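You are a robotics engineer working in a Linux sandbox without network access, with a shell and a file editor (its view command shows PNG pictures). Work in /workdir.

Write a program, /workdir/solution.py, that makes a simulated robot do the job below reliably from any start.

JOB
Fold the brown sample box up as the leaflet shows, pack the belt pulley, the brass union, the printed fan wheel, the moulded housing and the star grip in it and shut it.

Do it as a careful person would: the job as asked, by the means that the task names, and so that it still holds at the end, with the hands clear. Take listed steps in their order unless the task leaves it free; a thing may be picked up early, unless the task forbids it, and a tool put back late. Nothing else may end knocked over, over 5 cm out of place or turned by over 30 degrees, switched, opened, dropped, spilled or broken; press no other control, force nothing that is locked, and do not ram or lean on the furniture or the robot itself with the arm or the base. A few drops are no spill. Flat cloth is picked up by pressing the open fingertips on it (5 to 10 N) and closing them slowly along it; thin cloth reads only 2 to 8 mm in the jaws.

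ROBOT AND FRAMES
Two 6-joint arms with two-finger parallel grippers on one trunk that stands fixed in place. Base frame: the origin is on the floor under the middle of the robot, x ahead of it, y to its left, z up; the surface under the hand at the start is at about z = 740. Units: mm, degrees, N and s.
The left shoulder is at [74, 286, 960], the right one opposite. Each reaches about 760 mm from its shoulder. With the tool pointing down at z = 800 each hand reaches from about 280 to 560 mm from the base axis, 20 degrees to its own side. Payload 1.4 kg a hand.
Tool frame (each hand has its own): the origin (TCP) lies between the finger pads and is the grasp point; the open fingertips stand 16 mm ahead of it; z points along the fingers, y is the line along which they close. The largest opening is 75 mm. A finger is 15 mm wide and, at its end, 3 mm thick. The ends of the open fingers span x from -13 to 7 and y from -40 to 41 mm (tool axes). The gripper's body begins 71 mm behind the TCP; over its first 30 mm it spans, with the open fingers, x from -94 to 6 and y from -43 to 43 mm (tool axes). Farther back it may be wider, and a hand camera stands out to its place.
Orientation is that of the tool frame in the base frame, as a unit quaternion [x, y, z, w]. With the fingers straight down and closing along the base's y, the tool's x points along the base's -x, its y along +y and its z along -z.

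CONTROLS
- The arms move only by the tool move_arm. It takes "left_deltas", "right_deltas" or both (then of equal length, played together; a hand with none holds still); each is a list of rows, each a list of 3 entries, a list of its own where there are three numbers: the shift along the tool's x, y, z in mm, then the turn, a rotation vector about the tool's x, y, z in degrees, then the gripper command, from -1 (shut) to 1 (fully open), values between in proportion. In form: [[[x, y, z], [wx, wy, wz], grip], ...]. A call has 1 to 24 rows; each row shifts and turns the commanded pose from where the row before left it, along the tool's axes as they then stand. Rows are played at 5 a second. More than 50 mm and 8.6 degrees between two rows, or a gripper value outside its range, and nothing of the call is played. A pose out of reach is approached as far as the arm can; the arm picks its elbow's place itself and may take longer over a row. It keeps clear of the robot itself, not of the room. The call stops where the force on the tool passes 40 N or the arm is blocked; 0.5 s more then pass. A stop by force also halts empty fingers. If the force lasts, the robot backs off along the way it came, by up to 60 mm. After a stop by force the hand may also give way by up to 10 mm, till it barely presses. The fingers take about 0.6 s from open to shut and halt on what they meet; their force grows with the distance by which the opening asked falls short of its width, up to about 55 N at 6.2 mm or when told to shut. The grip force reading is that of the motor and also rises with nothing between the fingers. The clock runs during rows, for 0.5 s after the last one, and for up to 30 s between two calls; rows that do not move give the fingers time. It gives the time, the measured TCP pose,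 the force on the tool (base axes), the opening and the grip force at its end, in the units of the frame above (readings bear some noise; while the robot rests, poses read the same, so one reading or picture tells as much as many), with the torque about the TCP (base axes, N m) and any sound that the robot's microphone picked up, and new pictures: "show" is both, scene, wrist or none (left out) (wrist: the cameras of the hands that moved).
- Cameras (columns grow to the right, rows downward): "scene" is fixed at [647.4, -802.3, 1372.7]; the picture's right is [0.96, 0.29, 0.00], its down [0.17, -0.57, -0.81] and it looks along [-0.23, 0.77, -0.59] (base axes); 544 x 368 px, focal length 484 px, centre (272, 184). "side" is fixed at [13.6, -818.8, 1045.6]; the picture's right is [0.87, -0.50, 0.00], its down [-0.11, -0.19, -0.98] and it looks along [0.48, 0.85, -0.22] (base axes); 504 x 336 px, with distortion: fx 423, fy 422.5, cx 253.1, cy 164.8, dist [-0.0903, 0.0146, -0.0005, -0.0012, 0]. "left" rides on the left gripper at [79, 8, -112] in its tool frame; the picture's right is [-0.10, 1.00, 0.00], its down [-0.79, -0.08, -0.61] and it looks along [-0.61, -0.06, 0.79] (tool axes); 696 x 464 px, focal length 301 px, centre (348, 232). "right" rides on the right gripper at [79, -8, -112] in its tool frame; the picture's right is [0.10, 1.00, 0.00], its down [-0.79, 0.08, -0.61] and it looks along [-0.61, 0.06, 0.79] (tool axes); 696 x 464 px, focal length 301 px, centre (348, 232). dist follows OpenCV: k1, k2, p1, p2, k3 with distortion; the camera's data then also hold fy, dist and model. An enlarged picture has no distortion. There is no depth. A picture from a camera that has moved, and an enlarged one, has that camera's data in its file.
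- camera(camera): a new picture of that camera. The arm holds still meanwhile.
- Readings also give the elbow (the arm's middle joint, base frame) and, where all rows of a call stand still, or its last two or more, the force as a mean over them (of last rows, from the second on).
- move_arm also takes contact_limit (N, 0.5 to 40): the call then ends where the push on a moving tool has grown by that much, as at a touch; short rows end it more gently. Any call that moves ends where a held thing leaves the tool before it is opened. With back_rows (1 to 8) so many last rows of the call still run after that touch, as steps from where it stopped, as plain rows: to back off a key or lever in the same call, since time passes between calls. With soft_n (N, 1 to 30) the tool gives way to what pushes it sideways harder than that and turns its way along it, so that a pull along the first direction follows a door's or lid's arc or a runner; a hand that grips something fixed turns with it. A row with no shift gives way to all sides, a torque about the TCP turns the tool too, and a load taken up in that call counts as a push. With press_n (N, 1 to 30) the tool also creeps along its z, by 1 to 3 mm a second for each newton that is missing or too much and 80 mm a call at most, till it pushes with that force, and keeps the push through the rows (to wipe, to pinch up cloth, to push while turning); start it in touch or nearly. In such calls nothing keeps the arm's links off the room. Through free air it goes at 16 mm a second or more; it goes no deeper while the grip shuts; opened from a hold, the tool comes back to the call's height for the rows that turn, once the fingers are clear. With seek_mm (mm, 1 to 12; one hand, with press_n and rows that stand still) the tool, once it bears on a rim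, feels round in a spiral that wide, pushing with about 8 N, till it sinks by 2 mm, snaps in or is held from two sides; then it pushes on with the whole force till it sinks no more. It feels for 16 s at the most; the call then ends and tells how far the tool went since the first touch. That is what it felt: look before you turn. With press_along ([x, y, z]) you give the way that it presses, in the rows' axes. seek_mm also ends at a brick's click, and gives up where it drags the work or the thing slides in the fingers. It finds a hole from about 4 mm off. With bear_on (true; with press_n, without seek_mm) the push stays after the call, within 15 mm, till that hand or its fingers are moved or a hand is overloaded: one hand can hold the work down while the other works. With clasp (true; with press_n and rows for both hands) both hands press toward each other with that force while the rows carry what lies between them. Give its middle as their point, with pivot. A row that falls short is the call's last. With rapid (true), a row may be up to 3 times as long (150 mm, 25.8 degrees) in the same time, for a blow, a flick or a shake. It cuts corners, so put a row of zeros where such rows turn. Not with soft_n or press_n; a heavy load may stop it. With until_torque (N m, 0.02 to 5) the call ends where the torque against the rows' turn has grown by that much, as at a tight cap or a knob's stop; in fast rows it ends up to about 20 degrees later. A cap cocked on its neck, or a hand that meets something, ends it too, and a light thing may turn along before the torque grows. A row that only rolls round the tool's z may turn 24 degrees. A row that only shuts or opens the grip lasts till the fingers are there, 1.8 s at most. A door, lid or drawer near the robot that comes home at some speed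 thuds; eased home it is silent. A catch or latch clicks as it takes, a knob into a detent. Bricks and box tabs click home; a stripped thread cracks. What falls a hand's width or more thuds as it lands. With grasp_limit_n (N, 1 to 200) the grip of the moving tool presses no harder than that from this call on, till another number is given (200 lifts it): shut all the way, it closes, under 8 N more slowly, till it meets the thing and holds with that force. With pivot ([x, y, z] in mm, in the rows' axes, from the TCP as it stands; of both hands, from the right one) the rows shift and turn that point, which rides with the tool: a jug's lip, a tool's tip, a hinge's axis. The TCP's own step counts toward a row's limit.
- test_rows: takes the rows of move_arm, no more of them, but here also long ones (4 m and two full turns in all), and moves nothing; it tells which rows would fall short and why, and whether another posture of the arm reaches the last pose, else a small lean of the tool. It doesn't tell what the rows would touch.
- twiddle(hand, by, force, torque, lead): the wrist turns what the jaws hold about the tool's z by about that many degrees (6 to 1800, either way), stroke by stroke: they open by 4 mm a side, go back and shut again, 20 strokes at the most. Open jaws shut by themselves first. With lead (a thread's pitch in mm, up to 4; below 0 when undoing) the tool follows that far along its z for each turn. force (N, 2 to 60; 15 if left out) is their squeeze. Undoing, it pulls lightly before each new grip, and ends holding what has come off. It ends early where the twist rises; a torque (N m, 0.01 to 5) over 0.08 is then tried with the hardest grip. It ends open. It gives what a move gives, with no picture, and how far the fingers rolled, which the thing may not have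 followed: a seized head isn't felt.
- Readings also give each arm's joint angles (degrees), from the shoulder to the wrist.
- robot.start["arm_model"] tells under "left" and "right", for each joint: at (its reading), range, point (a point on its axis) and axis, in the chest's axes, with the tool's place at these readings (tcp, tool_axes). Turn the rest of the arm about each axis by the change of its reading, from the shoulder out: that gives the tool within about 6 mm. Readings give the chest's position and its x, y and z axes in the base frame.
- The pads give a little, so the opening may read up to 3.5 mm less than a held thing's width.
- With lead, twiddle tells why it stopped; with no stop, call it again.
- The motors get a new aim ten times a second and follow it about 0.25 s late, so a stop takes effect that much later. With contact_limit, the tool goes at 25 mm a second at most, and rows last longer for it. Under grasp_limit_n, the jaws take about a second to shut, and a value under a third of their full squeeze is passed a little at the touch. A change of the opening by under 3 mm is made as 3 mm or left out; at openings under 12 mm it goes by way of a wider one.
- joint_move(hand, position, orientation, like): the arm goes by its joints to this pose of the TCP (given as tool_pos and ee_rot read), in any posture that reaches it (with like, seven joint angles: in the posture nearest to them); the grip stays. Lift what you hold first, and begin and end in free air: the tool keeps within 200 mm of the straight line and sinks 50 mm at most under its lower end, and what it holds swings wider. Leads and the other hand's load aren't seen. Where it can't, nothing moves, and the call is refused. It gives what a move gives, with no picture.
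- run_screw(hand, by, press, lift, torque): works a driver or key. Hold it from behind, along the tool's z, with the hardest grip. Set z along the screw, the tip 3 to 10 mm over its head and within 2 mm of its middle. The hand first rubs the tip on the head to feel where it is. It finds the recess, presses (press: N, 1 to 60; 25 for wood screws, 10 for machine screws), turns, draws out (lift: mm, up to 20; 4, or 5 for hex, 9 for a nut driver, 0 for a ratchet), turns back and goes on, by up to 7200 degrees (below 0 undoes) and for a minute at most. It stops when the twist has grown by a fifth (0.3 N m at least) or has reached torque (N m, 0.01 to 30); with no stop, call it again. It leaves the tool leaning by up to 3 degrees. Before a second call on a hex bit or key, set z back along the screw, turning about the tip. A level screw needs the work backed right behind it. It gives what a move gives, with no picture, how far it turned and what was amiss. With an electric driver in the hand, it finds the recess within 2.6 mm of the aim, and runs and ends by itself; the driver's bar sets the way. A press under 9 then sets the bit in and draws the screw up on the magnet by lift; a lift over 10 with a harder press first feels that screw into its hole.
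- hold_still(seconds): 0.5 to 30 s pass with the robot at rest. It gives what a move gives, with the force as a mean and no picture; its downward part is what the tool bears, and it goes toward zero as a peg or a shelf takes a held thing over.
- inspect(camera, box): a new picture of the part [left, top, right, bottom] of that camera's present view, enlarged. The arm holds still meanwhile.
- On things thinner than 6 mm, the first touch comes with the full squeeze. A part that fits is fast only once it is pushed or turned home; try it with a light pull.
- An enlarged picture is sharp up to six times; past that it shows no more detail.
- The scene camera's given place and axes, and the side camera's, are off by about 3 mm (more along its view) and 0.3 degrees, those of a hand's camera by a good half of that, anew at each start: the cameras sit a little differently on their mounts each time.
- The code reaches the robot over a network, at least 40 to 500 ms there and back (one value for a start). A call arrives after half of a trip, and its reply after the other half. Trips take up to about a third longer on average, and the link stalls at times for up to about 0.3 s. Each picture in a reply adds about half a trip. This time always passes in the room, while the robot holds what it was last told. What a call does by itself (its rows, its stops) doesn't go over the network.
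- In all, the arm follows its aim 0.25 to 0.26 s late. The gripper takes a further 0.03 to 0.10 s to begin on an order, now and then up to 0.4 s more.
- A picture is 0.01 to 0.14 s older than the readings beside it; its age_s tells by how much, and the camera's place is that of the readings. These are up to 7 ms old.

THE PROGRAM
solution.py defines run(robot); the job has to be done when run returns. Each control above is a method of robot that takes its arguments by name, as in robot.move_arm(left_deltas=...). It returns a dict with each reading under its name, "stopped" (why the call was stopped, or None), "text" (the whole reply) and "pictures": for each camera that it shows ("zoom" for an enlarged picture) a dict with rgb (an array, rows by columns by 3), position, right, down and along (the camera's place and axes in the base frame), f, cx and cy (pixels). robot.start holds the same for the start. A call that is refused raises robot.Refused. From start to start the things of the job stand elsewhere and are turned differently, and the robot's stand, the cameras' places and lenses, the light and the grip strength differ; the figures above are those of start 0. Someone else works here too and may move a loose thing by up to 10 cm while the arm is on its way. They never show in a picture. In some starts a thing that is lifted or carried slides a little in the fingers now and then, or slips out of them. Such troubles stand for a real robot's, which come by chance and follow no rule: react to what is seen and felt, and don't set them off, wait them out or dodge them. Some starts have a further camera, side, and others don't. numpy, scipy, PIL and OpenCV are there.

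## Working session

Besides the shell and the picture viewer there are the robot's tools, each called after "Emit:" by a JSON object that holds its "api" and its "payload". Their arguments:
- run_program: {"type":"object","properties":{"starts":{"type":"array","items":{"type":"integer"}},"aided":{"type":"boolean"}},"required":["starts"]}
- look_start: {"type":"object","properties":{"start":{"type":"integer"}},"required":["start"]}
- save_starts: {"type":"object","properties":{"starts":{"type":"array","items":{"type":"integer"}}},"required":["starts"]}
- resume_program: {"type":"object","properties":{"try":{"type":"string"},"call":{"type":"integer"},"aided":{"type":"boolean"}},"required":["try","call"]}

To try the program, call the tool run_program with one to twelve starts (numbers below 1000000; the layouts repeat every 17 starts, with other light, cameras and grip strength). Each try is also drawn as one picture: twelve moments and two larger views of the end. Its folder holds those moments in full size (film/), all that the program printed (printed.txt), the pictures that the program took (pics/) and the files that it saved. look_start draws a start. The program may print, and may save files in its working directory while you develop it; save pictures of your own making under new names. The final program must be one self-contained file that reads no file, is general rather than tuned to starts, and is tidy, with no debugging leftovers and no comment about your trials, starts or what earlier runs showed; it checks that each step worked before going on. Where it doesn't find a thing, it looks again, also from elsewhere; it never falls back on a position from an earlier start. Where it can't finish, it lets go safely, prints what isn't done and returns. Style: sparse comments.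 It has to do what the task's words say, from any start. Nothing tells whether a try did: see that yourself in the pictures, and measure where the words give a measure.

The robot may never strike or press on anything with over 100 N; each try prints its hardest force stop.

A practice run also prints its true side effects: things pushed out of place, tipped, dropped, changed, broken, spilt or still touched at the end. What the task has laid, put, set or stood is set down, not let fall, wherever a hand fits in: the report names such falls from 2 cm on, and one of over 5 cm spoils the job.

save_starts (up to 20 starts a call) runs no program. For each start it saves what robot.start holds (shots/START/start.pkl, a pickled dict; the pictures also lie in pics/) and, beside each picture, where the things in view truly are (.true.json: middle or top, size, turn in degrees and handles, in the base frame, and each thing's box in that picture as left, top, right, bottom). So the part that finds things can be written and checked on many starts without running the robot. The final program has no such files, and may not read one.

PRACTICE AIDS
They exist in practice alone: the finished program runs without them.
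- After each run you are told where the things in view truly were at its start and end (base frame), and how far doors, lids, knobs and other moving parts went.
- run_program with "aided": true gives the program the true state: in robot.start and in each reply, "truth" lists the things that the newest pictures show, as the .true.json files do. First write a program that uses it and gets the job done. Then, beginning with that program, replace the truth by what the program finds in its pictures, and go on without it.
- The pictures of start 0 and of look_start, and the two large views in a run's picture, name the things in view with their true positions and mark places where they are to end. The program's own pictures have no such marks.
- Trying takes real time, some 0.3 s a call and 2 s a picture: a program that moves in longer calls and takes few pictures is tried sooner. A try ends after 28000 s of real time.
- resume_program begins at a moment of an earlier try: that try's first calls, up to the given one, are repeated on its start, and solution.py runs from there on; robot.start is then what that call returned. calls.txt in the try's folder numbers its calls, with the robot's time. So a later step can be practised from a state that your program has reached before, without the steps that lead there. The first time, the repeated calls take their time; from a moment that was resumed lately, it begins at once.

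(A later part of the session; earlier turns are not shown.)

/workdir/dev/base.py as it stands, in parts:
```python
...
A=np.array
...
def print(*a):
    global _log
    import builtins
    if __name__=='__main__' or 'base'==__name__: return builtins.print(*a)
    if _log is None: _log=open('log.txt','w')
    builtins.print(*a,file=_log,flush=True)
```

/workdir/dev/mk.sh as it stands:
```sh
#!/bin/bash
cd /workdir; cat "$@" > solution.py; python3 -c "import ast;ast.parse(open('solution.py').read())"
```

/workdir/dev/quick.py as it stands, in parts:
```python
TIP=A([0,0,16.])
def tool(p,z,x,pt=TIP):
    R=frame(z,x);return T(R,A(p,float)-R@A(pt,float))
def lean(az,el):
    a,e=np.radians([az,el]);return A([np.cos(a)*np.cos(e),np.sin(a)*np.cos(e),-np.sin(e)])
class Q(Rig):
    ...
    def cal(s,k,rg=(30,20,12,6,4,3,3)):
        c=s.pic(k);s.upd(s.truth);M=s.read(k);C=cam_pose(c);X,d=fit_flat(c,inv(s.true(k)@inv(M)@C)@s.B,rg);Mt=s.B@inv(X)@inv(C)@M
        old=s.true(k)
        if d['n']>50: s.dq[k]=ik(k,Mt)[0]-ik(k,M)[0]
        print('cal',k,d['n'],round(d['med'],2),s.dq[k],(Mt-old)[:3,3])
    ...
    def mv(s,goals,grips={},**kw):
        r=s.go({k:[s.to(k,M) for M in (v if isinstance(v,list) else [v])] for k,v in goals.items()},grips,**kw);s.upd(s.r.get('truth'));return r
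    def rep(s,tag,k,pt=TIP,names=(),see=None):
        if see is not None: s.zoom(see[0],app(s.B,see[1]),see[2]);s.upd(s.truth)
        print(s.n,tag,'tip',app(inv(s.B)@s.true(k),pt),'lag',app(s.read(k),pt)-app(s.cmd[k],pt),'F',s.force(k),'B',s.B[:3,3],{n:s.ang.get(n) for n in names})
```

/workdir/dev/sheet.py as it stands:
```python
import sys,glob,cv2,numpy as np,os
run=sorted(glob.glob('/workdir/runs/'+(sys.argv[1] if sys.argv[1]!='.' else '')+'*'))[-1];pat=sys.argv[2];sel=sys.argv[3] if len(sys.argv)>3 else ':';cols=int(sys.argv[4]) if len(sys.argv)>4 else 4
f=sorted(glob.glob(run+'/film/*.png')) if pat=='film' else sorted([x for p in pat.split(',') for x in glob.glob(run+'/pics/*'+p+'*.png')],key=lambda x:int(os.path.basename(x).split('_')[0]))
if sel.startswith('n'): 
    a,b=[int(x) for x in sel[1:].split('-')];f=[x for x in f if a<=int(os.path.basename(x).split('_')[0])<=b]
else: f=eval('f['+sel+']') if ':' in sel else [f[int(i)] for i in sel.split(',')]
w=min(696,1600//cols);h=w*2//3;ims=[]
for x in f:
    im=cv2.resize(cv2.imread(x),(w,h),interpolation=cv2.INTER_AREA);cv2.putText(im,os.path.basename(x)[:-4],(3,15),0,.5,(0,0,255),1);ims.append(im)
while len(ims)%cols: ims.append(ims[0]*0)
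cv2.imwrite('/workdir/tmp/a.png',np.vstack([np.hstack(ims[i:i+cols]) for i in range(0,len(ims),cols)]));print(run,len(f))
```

```bash
cd /workdir; dev/lg
```

```text
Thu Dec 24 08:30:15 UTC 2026
== runs/009_start4
cal left 284 0.14 [-0.1 -2.3  2.6 -2.  -2.3 -4. ] [-5.5 -0.4  2.3]
cal right 280 0.13 [ 1.4 -1.   1.8 -1.6  1.7  2.6] [-2.   3.3 -3.6]
cal left 103 0.1 [-1.2 -2.2  3.4 -3.1 -2.8 -5.2] [ 1.4  6.6 -3.5]
cal right 128 0.18 [ 0.9  0.   0.7 -1.5  2.1  1.8] [ 6.6 -2.3 -3.3]
7 hold tip [-27.6  -8.2  -4.2] lag [65.  71.5 72. ] F [ 0.7 -0.3 25.3] B [415. -13. 740.] {}
8 in tip [ -0.4 135.2   3.8] lag [-14.6  66.5 -11.1] F [ 0.3 11.6  2.5] B [415. -13. 740.] {'left side': -0.0, 'left front ear': 0.1}
9 up 5 tip [ -0.1 135.    4.9] lag [-16.1  69.4 -20.9] F [-2.2 12.1 -0.8] B [415. -13. 740.] {'left side': 1.1, 'left front ear': 0.1}
10 up 10 tip [ -0.2 134.9   8. ] lag [-15.9  69.2 -22.7] F [-7.4 13.8 -0.3] B [415. -13. 740.] {'left side': 5.4, 'left front ear': 0.0}
11 up 15 tip [ -0.1 134.4  11.1] lag [-15.5  68.8 -24.5] F [ 0.5 10.8 -2.6] B [415. -13. 740.] {'left side': 9.1, 'left front ear': 0.0}
12 up 20 tip [  0.  133.5  14.8] lag [-15.2  68.2 -25.8] F [ 0.  10.9 -2.7] B [415. -13. 740.] {'left side': 14.2, 'left front ear': 0.0}
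13 up 25 tip [ 5.1 71.1 44.2] lag [-7.2  5.9 -2.8] F [-6.   1.8  1.4] B [415. -13. 740.] {'left side': 0.0, 'left front ear': 0.0}
14 off tip [ -1.4 158.2  56.3] lag [-1.4 -1.8 -3.8] F [-1.1 -0.1 -2.3] B [415. -13. 740.] {'left side': 0.0, 'left front ear': 0.0}
cal left 96 0.12 [-1.  -1.8  2.5 -2.3 -2.9 -4.7] [-0.4 -2.4  0.6]
STOP 17 stopped in row 10 (right hand): the force on the tool passed its limit at 40 N (the readings are from after the stop); the commanded pose is now the measured one
17 in tip [-122.7  107.7    3.7] lag [0. 0. 0.] F [ 0.4 -2.5 -0.1] B [415. -13. 740.] {'left side': 0.0, 'left front ear': 0.0}
18 up 5 tip [-90.2  90.4  17.5] lag [ 0.2  0.3 -1.5] F [-0.6  0.   0.3] B [419. -15. 740.] {'left side': 0.0, 'left front ear': 1.3}
19 up 10 tip [-75.9  94.9  24.6] lag [ 0.7  1.5 -1.2] F [ 0.3  0.5 -1.2] B [419. -15. 740.] {'left side': 0.0, 'left front ear': 1.3}
20 up 15 tip [-75.9  94.3  29. ] lag [ 0.8  0.6 -1.7] F [-0.2 -0.4 -0.7] B [419. -15. 740.] {'left side': 0.0, 'left front ear': 1.3}
21 up 20 tip [-76.4  95.1  33.6] lag [ 0.6  1.3 -2. ] F [ 1.  -1.1 -0.8] B [419. -15. 740.] {'left side': 0.0, 'left front ear': 1.3}
22 up 25 tip [-77.4  95.5  37.7] lag [-0.2  1.4 -2.9] F [-0.5  0.8 -1.3] B [419. -15. 740.] {'left side': 0.0, 'left front ear': 1.3}
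23 up 30 tip [-76.9  95.4  44.2] lag [ 0.4  1.1 -1.3] F [ 1.3 -0.3 -1.4] B [419. -15. 740.] {'left side': 0.0, 'left front ear': 1.3}
24 up 35 tip [-76.6  95.9  47.7] lag [ 0.9  1.4 -2.9] F [ 0.   0.3 -1.3] B [419. -15. 740.] {'left side': 0.0, 'left front ear': 1.3}
25 up 40 tip [-77.7  96.   51.7] lag [ 0.1  1.3 -3.8] F [-0.4 -0.3 -1. ] B [419. -15. 740.] {'left side': 0.0, 'left front ear': 1.3}
26 up 45 tip [-77.5  95.9  56.4] lag [ 0.5  1.1 -4.1] F [ 0.3 -1.2 -1.4] B [419. -15. 740.] {'left side': 0.0, 'left front ear': 1.3}
27 up 50 tip [-77.5  96.7  62. ] lag [ 0.7  1.6 -3.3] F [-3.   5.2  0.6] B [419. -15. 740.] {'left side': 0.0, 'left front ear': 1.3}
28 up 55 tip [-77.1  95.9  66.3] lag [ 1.2  0.6 -4. ] F [ 2.  -3.7 -3.5] B [419. -15. 740.] {'left side': 0.0, 'left front ear': 1.3}
29 up 60 tip [-77.3  96.3  70.6] lag [ 1.3  0.8 -4.6] F [ 1.7 -0.1 -0.7] B [419. -15. 740.] {'left side': 0.0, 'left front ear': 1.3}
30 up 65 tip [-78.4  96.8  75.6] lag [ 0.3  1.1 -4.6] F [ 3.8 -4.3 -2.8] B [419. -15. 740.] {'left side': 0.0, 'left front ear': 1.3}
31 off tip [-122.2  108.8    5.8] lag [14.6 -3.7  4.5] F [ 4.  -1.7  0.8] B [418. -15. 740.] {'left side': 0.1, 'left front ear': -0.0}
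```

```bash
cd /workdir
cat > dev/e2.py <<'E'
def run(robot):
    g=Q(robot);g.cal('left');g.cal('right')
    H=lambda z,f=0:(tool([20,40,z],lean(70,55),[-1,0,0]),A([0,0,-f]),TIP)
    N=['left side','left front ear'];pt=[0,2,16];E='left front ear'
    def L(u,z,fv=0,fz=0,el=82): return (tool([u,112,z],lean(0,el),[0,1,0],pt),A([fv,0,fz]),pt)
    g.mv({'left':L(-135,120),'right':H(120)},{'left':-1,'right':-1})
    g.mv({'left':L(-135,30),'right':H(40)},rest=1);g.cal('left');g.cal('right')
    g.mv({'right':[H(4),H(2,16)]},rest=2,step=12);g.rep('hold','right')
    g.mv({'left':[L(-134,2),L(-134,2,0,-3),L(-125,2,3,-3),L(-125,2,7,-2)]},rest=2,step=8);g.rep(f'in','left',pt,names=N)
    last=0
    for a in range(0,70,5):
        th=np.radians(g.ang[E]);c,s=np.cos(th),np.sin(th);n=7;p=1+min(2,g.ang[E]*.07)
        g.mv({'left':L(-66-58.5*np.cos(np.radians(a)),2+58.5*np.sin(np.radians(a)),n*c+p*s,-n*s+p*c)},rest=1,step=2.5);g.rep(f'up {a}','left',pt,names=N)
        if a>10 and (g.ang[E]<np.degrees(th)-2): break
    else:
        g.mv({'left':[L(-66-58.5*c,58*s),L(-140,58*s)]},rest=2,step=8);g.rep('off','left',pt,names=N)
    g.rep('end','left',pt,names=N,see=('scene',[-60,100,20],200))
E
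dev/mk.sh dev/base.py dev/rig.py dev/quick.py dev/e2.py
```

```text
(no output)
```

Emit:
{"api": "run_program", "payload": {"starts": [4], "aided": true}}

```text
start 4: the program ran to its end; ended at 26 s after 14 calls; force stops 0; side effects: return box is still touched; picture: runs/010_start4/film.png
truly, at the start (base frame, mm): brown sample box middle [415.0, -12.0, 741.0], turned -87.0 degrees; belt pulley middle [312.0, 252.0, 748.0], turned -93.0 degrees; brown sample box inside top [417.0, -12.0, 743.0], turned -87.0 degrees; brass union middle [420.0, 229.0, 749.0], turned -16.0 degrees; printed fan wheel middle [243.0, -194.0, 749.0], turned -96.0 degrees; moulded housing middle [393.0, -239.0, 748.0], turned 61.0 degrees; star grip middle [308.0, -313.0, 749.0], turned -71.0 degrees; brown sample box left front ear middle [314.0, 96.0, 741.0], turned to -0.0 degrees (shut 90.0, open 0.0); brown sample box left side middle [408.0, 102.0, 741.0], turned to 0.0 degrees (shut 90.0, open 0.0); brown sample box front wall middle [324.0, -18.0, 741.0], turned to -0.0 degrees (shut 90.0, open 0.0); brown sample box wall top middle [298.0, -20.0, 741.0], turned to -0.0 degrees (shut 90.0, open 0.0); brown sample box inner wall middle [272.0, -21.0, 741.0], turned to 0.0 degrees (shut 90.0, open 0.0); brown sample box right front ear middle [328.0, -132.0, 741.0], turned to -0.0 degrees (shut 90.0, open 0.0); brown sample box left back ear middle [499.0, 107.0, 741.0], turned to 0.0 degrees (shut 90.0, open 0.0); brown sample box back wall middle [507.0, -7.0, 741.0], turned to -0.0 degrees (shut 90.0, open 0.0); brown sample box right side middle [422.0, -126.0, 741.0], turned to 0.0 degrees (shut 90.0, open 0.0)
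truly, at the end (base frame, mm): brown sample box middle [420.0, -11.0, 741.0], turned -90.0 degrees; belt pulley middle [312.0, 252.0, 748.0], turned -93.0 degrees; brown sample box inside top [422.0, -11.0, 743.0], turned -90.0 degrees; brass union middle [420.0, 229.0, 749.0], turned -16.0 degrees; printed fan wheel middle [243.0, -194.0, 749.0], turned -96.0 degrees; moulded housing middle [393.0, -239.0, 748.0], turned 61.0 degrees; star grip middle [308.0, -313.0, 749.0], turned -71.0 degrees; brown sample box left front ear middle [325.0, 102.0, 742.0], turned to 0.0 degrees (shut 90.0, open 0.0); brown sample box back wall middle [512.0, -11.0, 741.0], turned to 0.1 degrees (shut 90.0, open 0.0); brown sample box left side middle [420.0, 103.0, 742.0], turned to 0.2 degrees (shut 90.0, open 0.0); brown sample box front wall middle [328.0, -12.0, 742.0], turned to 0.2 degrees (shut 90.0, open 0.0); brown sample box wall top middle [303.0, -12.0, 742.0], turned to -0.0 degrees (shut 90.0, open 0.0); brown sample box inner wall middle [277.0, -12.0, 742.0], turned to -0.0 degrees (shut 90.0, open 0.0); brown sample box left back ear middle [511.0, 103.0, 742.0], turned to 0.2 degrees (shut 90.0, open 0.0); brown sample box right side middle [421.0, -125.0, 742.0], turned to 0.0 degrees (shut 90.0, open 0.0); brown sample box right back ear middle [512.0, -125.0, 742.0], turned to 0.1 degrees (shut 90.0, open 0.0)
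truly, parts that move: brown sample box left front ear turns from 90 (shut) to 0 (open) degrees: -0 at the start, -0 to 14.6 on the way, 0 at the end; brown sample box left side turns from 90 (shut) to 0 (open) degrees: 0 at the start, 0 to 0.4 on the way, 0.2 at the end; brown sample box front wall turns from 90 (shut) to 0 (open) degrees: -0 at the start, -0 to 0.2 on the way, 0.2 at the end; brown sample box wall top turns from 90 (shut) to 0 (open) degrees: -0 at the start, -0 to -0 on the way, -0 at the end; brown sample box inner wall turns from 90 (shut) to 0 (open) degrees: 0 at the start, 0 to 0 on the way, -0 at the end; brown sample box right front ear turns from 90 (shut) to 0 (open) degrees: -0 at the start, -0 to -0 on the way, -0 at the end; brown sample box left back ear turns from 90 (shut) to 0 (open) degrees: 0 at the start, 0 to 0.2 on the way, 0.2 at the end; brown sample box back wall turns from 90 (shut) to 0 (open) degrees: -0 at the start, -0 to 0.1 on the way, 0.1 at the end
```

```bash
cd /workdir; dev/lg
```

```text
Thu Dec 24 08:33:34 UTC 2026
== runs/010_start4
cal left 284 0.14 [-0.1 -2.3  2.6 -2.  -2.3 -4. ] [-5.4 -0.4  2.3]
cal right 280 0.14 [ 1.4 -1.   1.9 -1.6  1.6  2.6] [-2.   3.3 -3.7]
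cal left 99 0.09 [-0.6 -1.7  2.3 -2.1 -2.5 -4.6] [ 1.8  1.2 -2.3]
cal right 108 0.1 [ 0.6 -0.1  1.  -1.6  2.1  1.7] [ 7.2 -4.9 -4. ]
7 hold tip [17.2 34.5 -1.2] lag [46.7 48.3 66. ] F [ 0.2 -0.7 16.1] B [415. -13. 740.] {}
8 in tip [-121.2  109.1    3.9] lag [-34.3  11.1  -7.3] F [-5.9 -2.   1.7] B [416. -12. 740.] {'left side': 0.1, 'left front ear': 0.0}
9 up 0 tip [-121.6  108.8    4.2] lag [-37.7  13.1 -12.5] F [-7.3  0.3 -0.7] B [417. -12. 740.] {'left side': 0.3, 'left front ear': 0.3}
10 up 5 tip [-119.4  110.8    7.7] lag [-38.2  13.8 -14.5] F [-5.7 -1.  -1.5] B [418. -12. 740.] {'left side': 0.4, 'left front ear': 3.6}
11 up 10 tip [-120.8  109.7   12.3] lag [-38.5  14.6 -14.9] F [-5.7 -0.7 -0.6] B [419. -12. 740.] {'left side': 0.4, 'left front ear': 8.2}
12 up 15 tip [-118.2  110.3   18.6] lag [-39.6  14.9 -13.8] F [-6.4  0.9 -1.1] B [420. -11. 740.] {'left side': 0.3, 'left front ear': 14.6}
13 up 20 tip [-86.2  97.7  33.2] lag [-9.   3.2 -4.5] F [-0.4 -0.8 -1.8] B [420. -11. 740.] {'left side': 0.2, 'left front ear': 0.0}
14 end tip [-86.2  97.7  33.2] lag [-9.   3.2 -4.5] F [-0.4 -0.8 -1.8] B [420. -11. 740.] {'left side': 0.2, 'left front ear': 0.0}
```

```bash
cd /workdir; cat > dev/e2.py <<'E'
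def run(robot):
    g=Q(robot);g.cal('left');g.cal('right');print(robot.start['pictures']['side']['position'])
    H=lambda z,f=0:(tool([30,-80,z],lean(-90,50),[-1,0,0]),A([-f*.1,0,-f]),TIP)
    N=['right side','right front ear'];E='right front ear';k='right'
    for w,el,n in ((0,82,5),(30,88,5)):
        pt=[0,-2,16] if not w else [0,w/2,16]
        def L(u,z,fv=0,fz=0): return (tool([u,-110,z],lean(0,el),[0,-1,0],pt),A([fv,0,fz]),pt)
        if w==0:
            g.mv({k:L(-135,120),'left':H(120)},{'left':-1,k:w/37.5-1})
            g.mv({k:L(-135,30),'left':H(40)},rest=1);g.cal('left');g.cal('right')
            g.mv({'left':[H(4),H(2,17)]},rest=2,step=12);g.rep('hold','left')
        else: g.mv({k:L(-135,30)},{k:w/37.5-1},rest=1);g.cal(k)
        g.mv({k:[L(-134,2),L(-134,2,0,-3)]},rest=2,step=8);g.rep(f'down',k,pt,names=N)
        g.mv({k:[L(-125,2,3,-3),L(-125,2,n,-2)]},rest=2,step=8);g.rep(f'in',k,pt,names=N,see=('side',[-125,-110,8],70))
        for a in range(0,70,3):
            th=np.radians(g.ang[E]);c,s=np.cos(th),np.sin(th);p=1+min(2,g.ang[E]*.07)
            P=[-66-58.5*np.cos(np.radians(a)),2+58.5*np.sin(np.radians(a))]
            g.mv({k:L(*P,n*c+p*s,-n*s+p*c)},rest=1,step=2.5);g.rep(f'up {a}',k,pt,names=N,see=('side',[P[0],-110,P[1]],70) if a%6==0 and a else None)
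            if a>10 and (g.ang[E]<np.degrees(th)-2): break
        else:
            g.mv({k:[L(-66-58.5*c,58*s),L(-140,58*s)]},rest=2,step=8);g.rep('off',k,pt,names=N);break
E
dev/mk.sh dev/base.py dev/rig.py dev/quick.py dev/e2.py
```

```text
(no output)
```

Emit:
{"api": "run_program", "payload": {"starts": [4], "aided": true}}

```text
start 4: the program ran to its end; ended at 70 s after 46 calls; force stops 0; side effects: return box is still touched; picture: runs/011_start4/film.png
truly, at the start (base frame, mm): brown sample box middle [415.0, -12.0, 741.0], turned -87.0 degrees; belt pulley middle [312.0, 252.0, 748.0], turned -93.0 degrees; brown sample box inside top [417.0, -12.0, 743.0], turned -87.0 degrees; brass union middle [420.0, 229.0, 749.0], turned -16.0 degrees; printed fan wheel middle [243.0, -194.0, 749.0], turned -96.0 degrees; moulded housing middle [393.0, -239.0, 748.0], turned 61.0 degrees; star grip middle [308.0, -313.0, 749.0], turned -71.0 degrees; brown sample box left front ear middle [314.0, 96.0, 741.0], turned to -0.0 degrees (shut 90.0, open 0.0); brown sample box left side middle [408.0, 102.0, 741.0], turned to 0.0 degrees (shut 90.0, open 0.0); brown sample box front wall middle [324.0, -18.0, 741.0], turned to -0.0 degrees (shut 90.0, open 0.0); brown sample box wall top middle [298.0, -20.0, 741.0], turned to -0.0 degrees (shut 90.0, open 0.0); brown sample box inner wall middle [272.0, -21.0, 741.0], turned to 0.0 degrees (shut 90.0, open 0.0); brown sample box right front ear middle [328.0, -132.0, 741.0], turned to -0.0 degrees (shut 90.0, open 0.0); brown sample box left back ear middle [499.0, 107.0, 741.0], turned to 0.0 degrees (shut 90.0, open 0.0); brown sample box back wall middle [507.0, -7.0, 741.0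], turned to -0.0 degrees (shut 90.0, open 0.0); brown sample box right side middle [422.0, -126.0, 741.0], turned to 0.0 degrees (shut 90.0, open 0.0)
truly, at the end (base frame, mm): brown sample box middle [416.0, -14.0, 741.0], turned -86.0 degrees; belt pulley middle [312.0, 252.0, 748.0], turned -93.0 degrees; brown sample box inside top [418.0, -14.0, 743.0], turned -86.0 degrees; brass union middle [420.0, 229.0, 749.0], turned -16.0 degrees; printed fan wheel middle [243.0, -194.0, 749.0], turned -96.0 degrees; moulded housing middle [393.0, -239.0, 748.0], turned 61.0 degrees; star grip middle [308.0, -313.0, 749.0], turned -71.0 degrees; brown sample box right front ear middle [330.0, -134.0, 742.0], turned to -0.0 degrees (shut 90.0, open 0.0); brown sample box right side middle [424.0, -128.0, 742.0], turned to 0.1 degrees (shut 90.0, open 0.0); brown sample box right back ear middle [515.0, -122.0, 742.0], turned to 0.1 degrees (shut 90.0, open 0.0); brown sample box back wall middle [508.0, -8.0, 741.0], turned to 0.1 degrees (shut 90.0, open 0.0); brown sample box inner wall middle [274.0, -24.0, 742.0], turned to -0.0 degrees (shut 90.0, open 0.0); brown sample box wall top middle [299.0, -22.0, 742.0], turned to -0.0 degrees (shut 90.0, open 0.0); brown sample box front wall middle [325.0, -20.0, 742.0], turned to -0.0 degrees (shut 90.0, open 0.0); brown sample box right lid wing middle [604.0, -106.0, 742.0], turned to 0.0 degrees (shut 90.0, open 0.0); brown sample box lid middle [594.0, -3.0, 742.0], turned to -0.1 degrees (shut 90.0, open 0.0)
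truly, parts that move: brown sample box left front ear turns from 90 (shut) to 0 (open) degrees: -0 at the start, -0 to -0 on the way, -0 at the end; brown sample box left side turns from 90 (shut) to 0 (open) degrees: 0 at the start, 0 to 0 on the way, 0 at the end; brown sample box front wall turns from 90 (shut) to 0 (open) degrees: -0 at the start, -0 to -0 on the way, -0 at the end; brown sample box wall top turns from 90 (shut) to 0 (open) degrees: -0 at the start, -0 to -0 on the way, -0 at the end; brown sample box inner wall turns from 90 (shut) to 0 (open) degrees: 0 at the start, 0 to 0 on the way, -0 at the end; brown sample box right front ear turns from 90 (shut) to 0 (open) degrees: -0 at the start, -0 to -0 on the way, -0 at the end; brown sample box left back ear turns from 90 (shut) to 0 (open) degrees: 0 at the start, 0 to 0 on the way, 0 at the end; brown sample box back wall turns from 90 (shut) to 0 (open) degrees: -0 at the start, -0 to 0.1 on the way, 0.1 at the end
```

```bash
cd /workdir; dev/lg | sed 's/right //g'; python3 dev/sheet.py . zoom : 4
```

```text
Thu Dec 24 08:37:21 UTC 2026
== runs/011_start4
cal left 284 0.14 [-0.1 -2.3  2.6 -2.  -2.3 -4. ] [-5.4 -0.4  2.3]
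cal 280 0.14 [ 1.4 -1.   1.9 -1.6  1.6  2.6] [-2.   3.3 -3.7]
[   11.7 -1582.5  1293.5]
cal left 43 0.07 [-0.1 -2.3  2.6 -2.  -2.3 -4. ] [ 1.3 15.2 -7. ]
cal 135 0.12 [ 1.   0.5  0.1 -1.   1.6  2.1] [ 5.3  2.4 -1.7]
7 hold tip [ 24.8 -77.9   8.5] lag [ 56.6 -64.2  97.9] F [ 1.9 -0.5 18.9] B [416. -14. 740.] {}
8 down tip [-140.  -111.    -0.6] lag [-0.8 -0.1  1.5] F [-1.2 -0.8  0.8] B [416. -14. 740.] {'side': 0.1, 'front ear': -0.0}
10 in tip [-96.5 -98.7   8.1] lag [-3.7 -1.5 -1.9] F [-1.4 -1.  -0.2] B [416. -14. 740.] {'side': 0.1, 'front ear': -0.0}
11 up 0 tip [-91.2 -99.3  11.4] lag [-4.  -2.9 -3.6] F [ 0.2  0.  -1.4] B [416. -14. 740.] {'side': 0.1, 'front ear': -0.0}
12 up 3 tip [-89.2 -97.3  15.9] lag [-2.1 -0.7 -2.3] F [-0.6  0.2 -1.2] B [416. -14. 740.] {'side': 0.1, 'front ear': -0.0}
14 up 6 tip [-89.2 -97.8  18.9] lag [-2.3 -1.1 -2.3] F [-0.4  0.5 -1.8] B [416. -14. 740.] {'side': 0.1, 'front ear': -0.0}
15 up 9 tip [-89.2 -97.1  20.9] lag [-2.6 -0.3 -3.4] F [ 0.3  0.2 -0.5] B [416. -14. 740.] {'side': 0.1, 'front ear': -0.0}
17 up 12 tip [-88.9 -97.1  24.2] lag [-2.8 -0.2 -3.1] F [ 0.8  0.1 -1.2] B [416. -14. 740.] {'side': 0.1, 'front ear': -0.0}
18 up 15 tip [-88.6 -97.2  26.8] lag [-3.1 -0.2 -3.5] F [-0.7  0.1 -1.2] B [416. -14. 740.] {'side': 0.1, 'front ear': -0.0}
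20 up 18 tip [-87.7 -96.1  30.7] lag [-3.1  1.  -2.6] F [-3.3 -2.7  0.4] B [416. -14. 740.] {'side': 0.1, 'front ear': -0.0}
21 up 21 tip [-86.4 -96.7  33. ] lag [-2.8  0.5 -3.2] F [-0.2  1.  -0.9] B [416. -14. 740.] {'side': 0.1, 'front ear': -0.0}
23 up 24 tip [-85.4 -97.4  35. ] lag [-2.9 -0.1 -4. ] F [ 1.   0.4 -1.1] B [416. -14. 740.] {'side': 0.1, 'front ear': -0.0}
24 up 27 tip [-84.5 -97.6  38.4] lag [-3.3 -0.2 -3.5] F [ 0.1  1.1 -1.6] B [416. -14. 740.] {'side': 0.1, 'front ear': -0.0}
26 up 30 tip [-82.5 -96.5  42. ] lag [-2.8  1.1 -2.6] F [-1.1  0.6 -0.9] B [416. -14. 740.] {'side': 0.1, 'front ear': -0.0}
27 up 33 tip [-81.8 -97.8  43.8] lag [-3.6 -0.2 -3.5] F [ 0.1 -0.3 -0.9] B [416. -14. 740.] {'side': 0.1, 'front ear': -0.0}
29 up 36 tip [-79.3 -97.7  47.9] lag [-2.9  0.1 -2. ] F [-0.6  0.8 -0.4] B [416. -14. 740.] {'side': 0.1, 'front ear': -0.0}
30 up 39 tip [-77.7 -98.7  48.9] lag [-3.1 -0.8 -3.5] F [-0.6 -0.5 -1.8] B [416. -14. 740.] {'side': 0.1, 'front ear': -0.0}
32 up 42 tip [-75.5 -98.7  51.4] lag [-2.9 -0.6 -3.4] F [-0.3  0.5 -1.4] B [416. -14. 740.] {'side': 0.1, 'front ear': -0.0}
33 up 45 tip [-72.9 -98.6  54.7] lag [-2.5 -0.4 -2.4] F [-0.4  0.7 -1.8] B [416. -14. 740.] {'side': 0.1, 'front ear': -0.0}
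35 up 48 tip [-70.5 -98.8  57.2] lag [-2.4 -0.5 -2.1] F [-0.6 -0.8 -1.1] B [416. -14. 740.] {'side': 0.1, 'front ear': -0.0}
36 up 51 tip [-67.1 -99.3  59.8] lag [-1.3 -0.8 -1.6] F [-0.8 -0.3  0.1] B [416. -14. 740.] {'side': 0.1, 'front ear': -0.0}
38 up 54 tip [-64.  -98.5  62.6] lag [-0.8  0.1 -0.7] F [-2.  -0.1 -0.1] B [416. -14. 740.] {'side': 0.1, 'front ear': -0.0}
39 up 57 tip [-62.1 -98.9  64.1] lag [-1.4 -0.2 -1.1] F [-1.2  0.2 -0.7] B [416. -14. 740.] {'side': 0.1, 'front ear': -0.0}
41 up 60 tip [-59.5 -99.1  66.3] lag [-1.5 -0.2 -0.6] F [-1.3 -0.6 -0.7] B [416. -14. 740.] {'side': 0.1, 'front ear': -0.0}
42 up 63 tip [ -56.8 -100.    68.2] lag [-1.5 -1.  -0.2] F [-0.4  0.9  0.1] B [416. -14. 740.] {'side': 0.1, 'front ear': -0.0}
44 up 66 tip [-53.  -98.8  70.7] lag [-0.6  0.3  0.9] F [-2.2 -0.9 -0.2] B [416. -14. 740.] {'side': 0.1, 'front ear': -0.0}
45 up 69 tip [-50.  -99.6  70.9] lag [-0.5 -0.3 -0.2] F [-1.2 -1.6  0.1] B [416. -14. 740.] {'side': 0.1, 'front ear': -0.0}
46 off tip [-140.4 -113.7   -0.2] lag [-0.2 -3.8 -0.2] F [ 2.1  1.1 -1.9] B [416. -14. 740.] {'side': 0.1, 'front ear': -0.0}
/workdir/runs/011_start4 12
```

View /workdir/tmp/a.png

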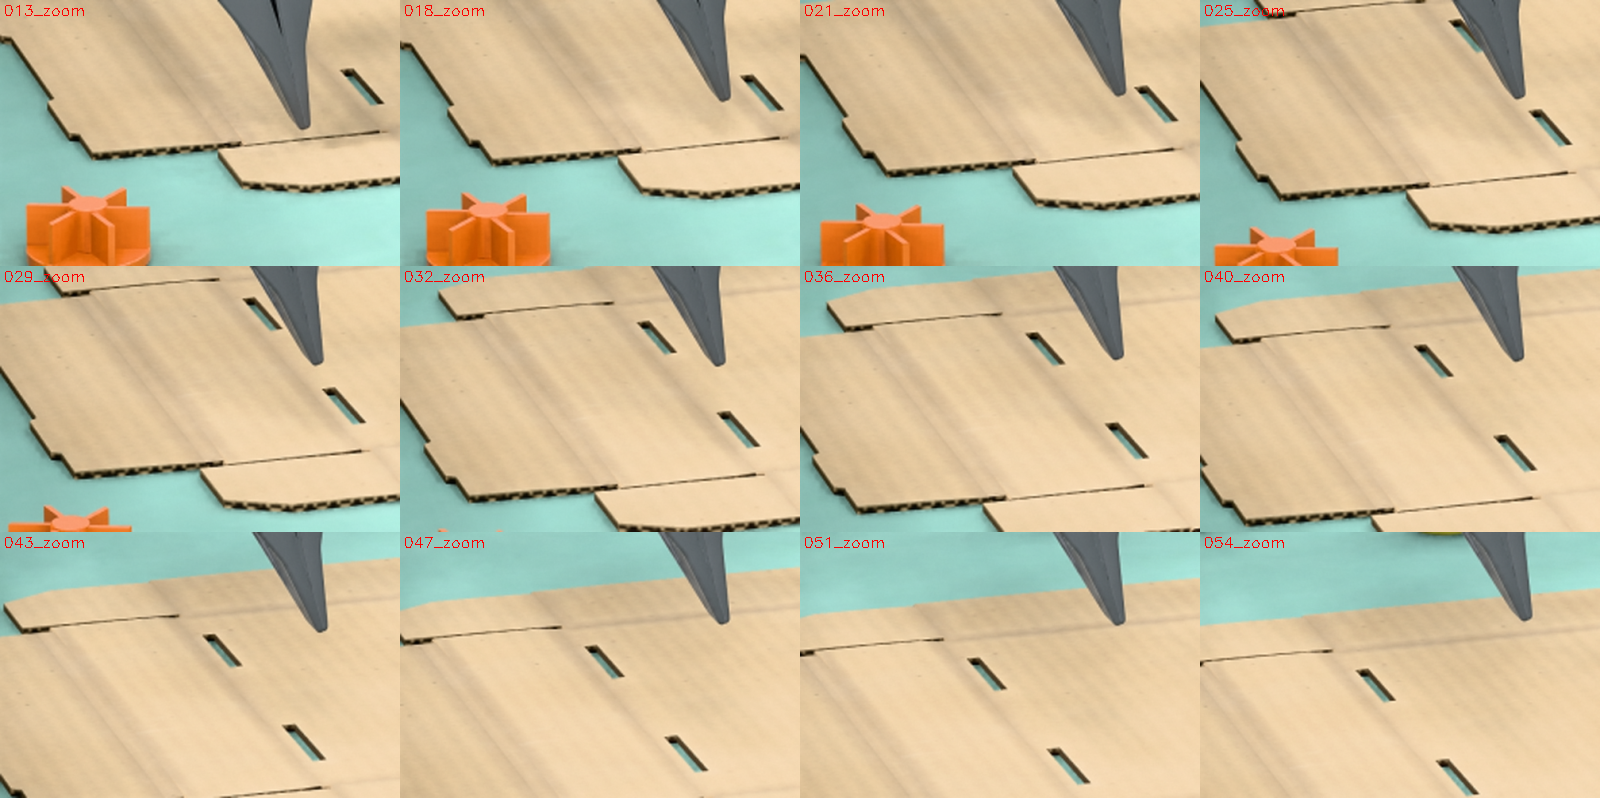

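```bash
cd /workdir; ls; ls dev; wc -l dev/*.py; ls runs 2>/dev/null
```

```text
dev
pics
runs
shots
solution.py
start0
tmp
base.py
e1.py
e2.py
lg
mk.sh
quick.py
rig.py
sheet.py
   94 dev/base.py
   21 dev/e1.py
   21 dev/e2.py
   30 dev/quick.py
   49 dev/rig.py
   11 dev/sheet.py
  226 total
002_start4
003_start4
004_start0
005_start4
006_start4
007_start4
008_start4
009_start4
010_start4
011_start4
```

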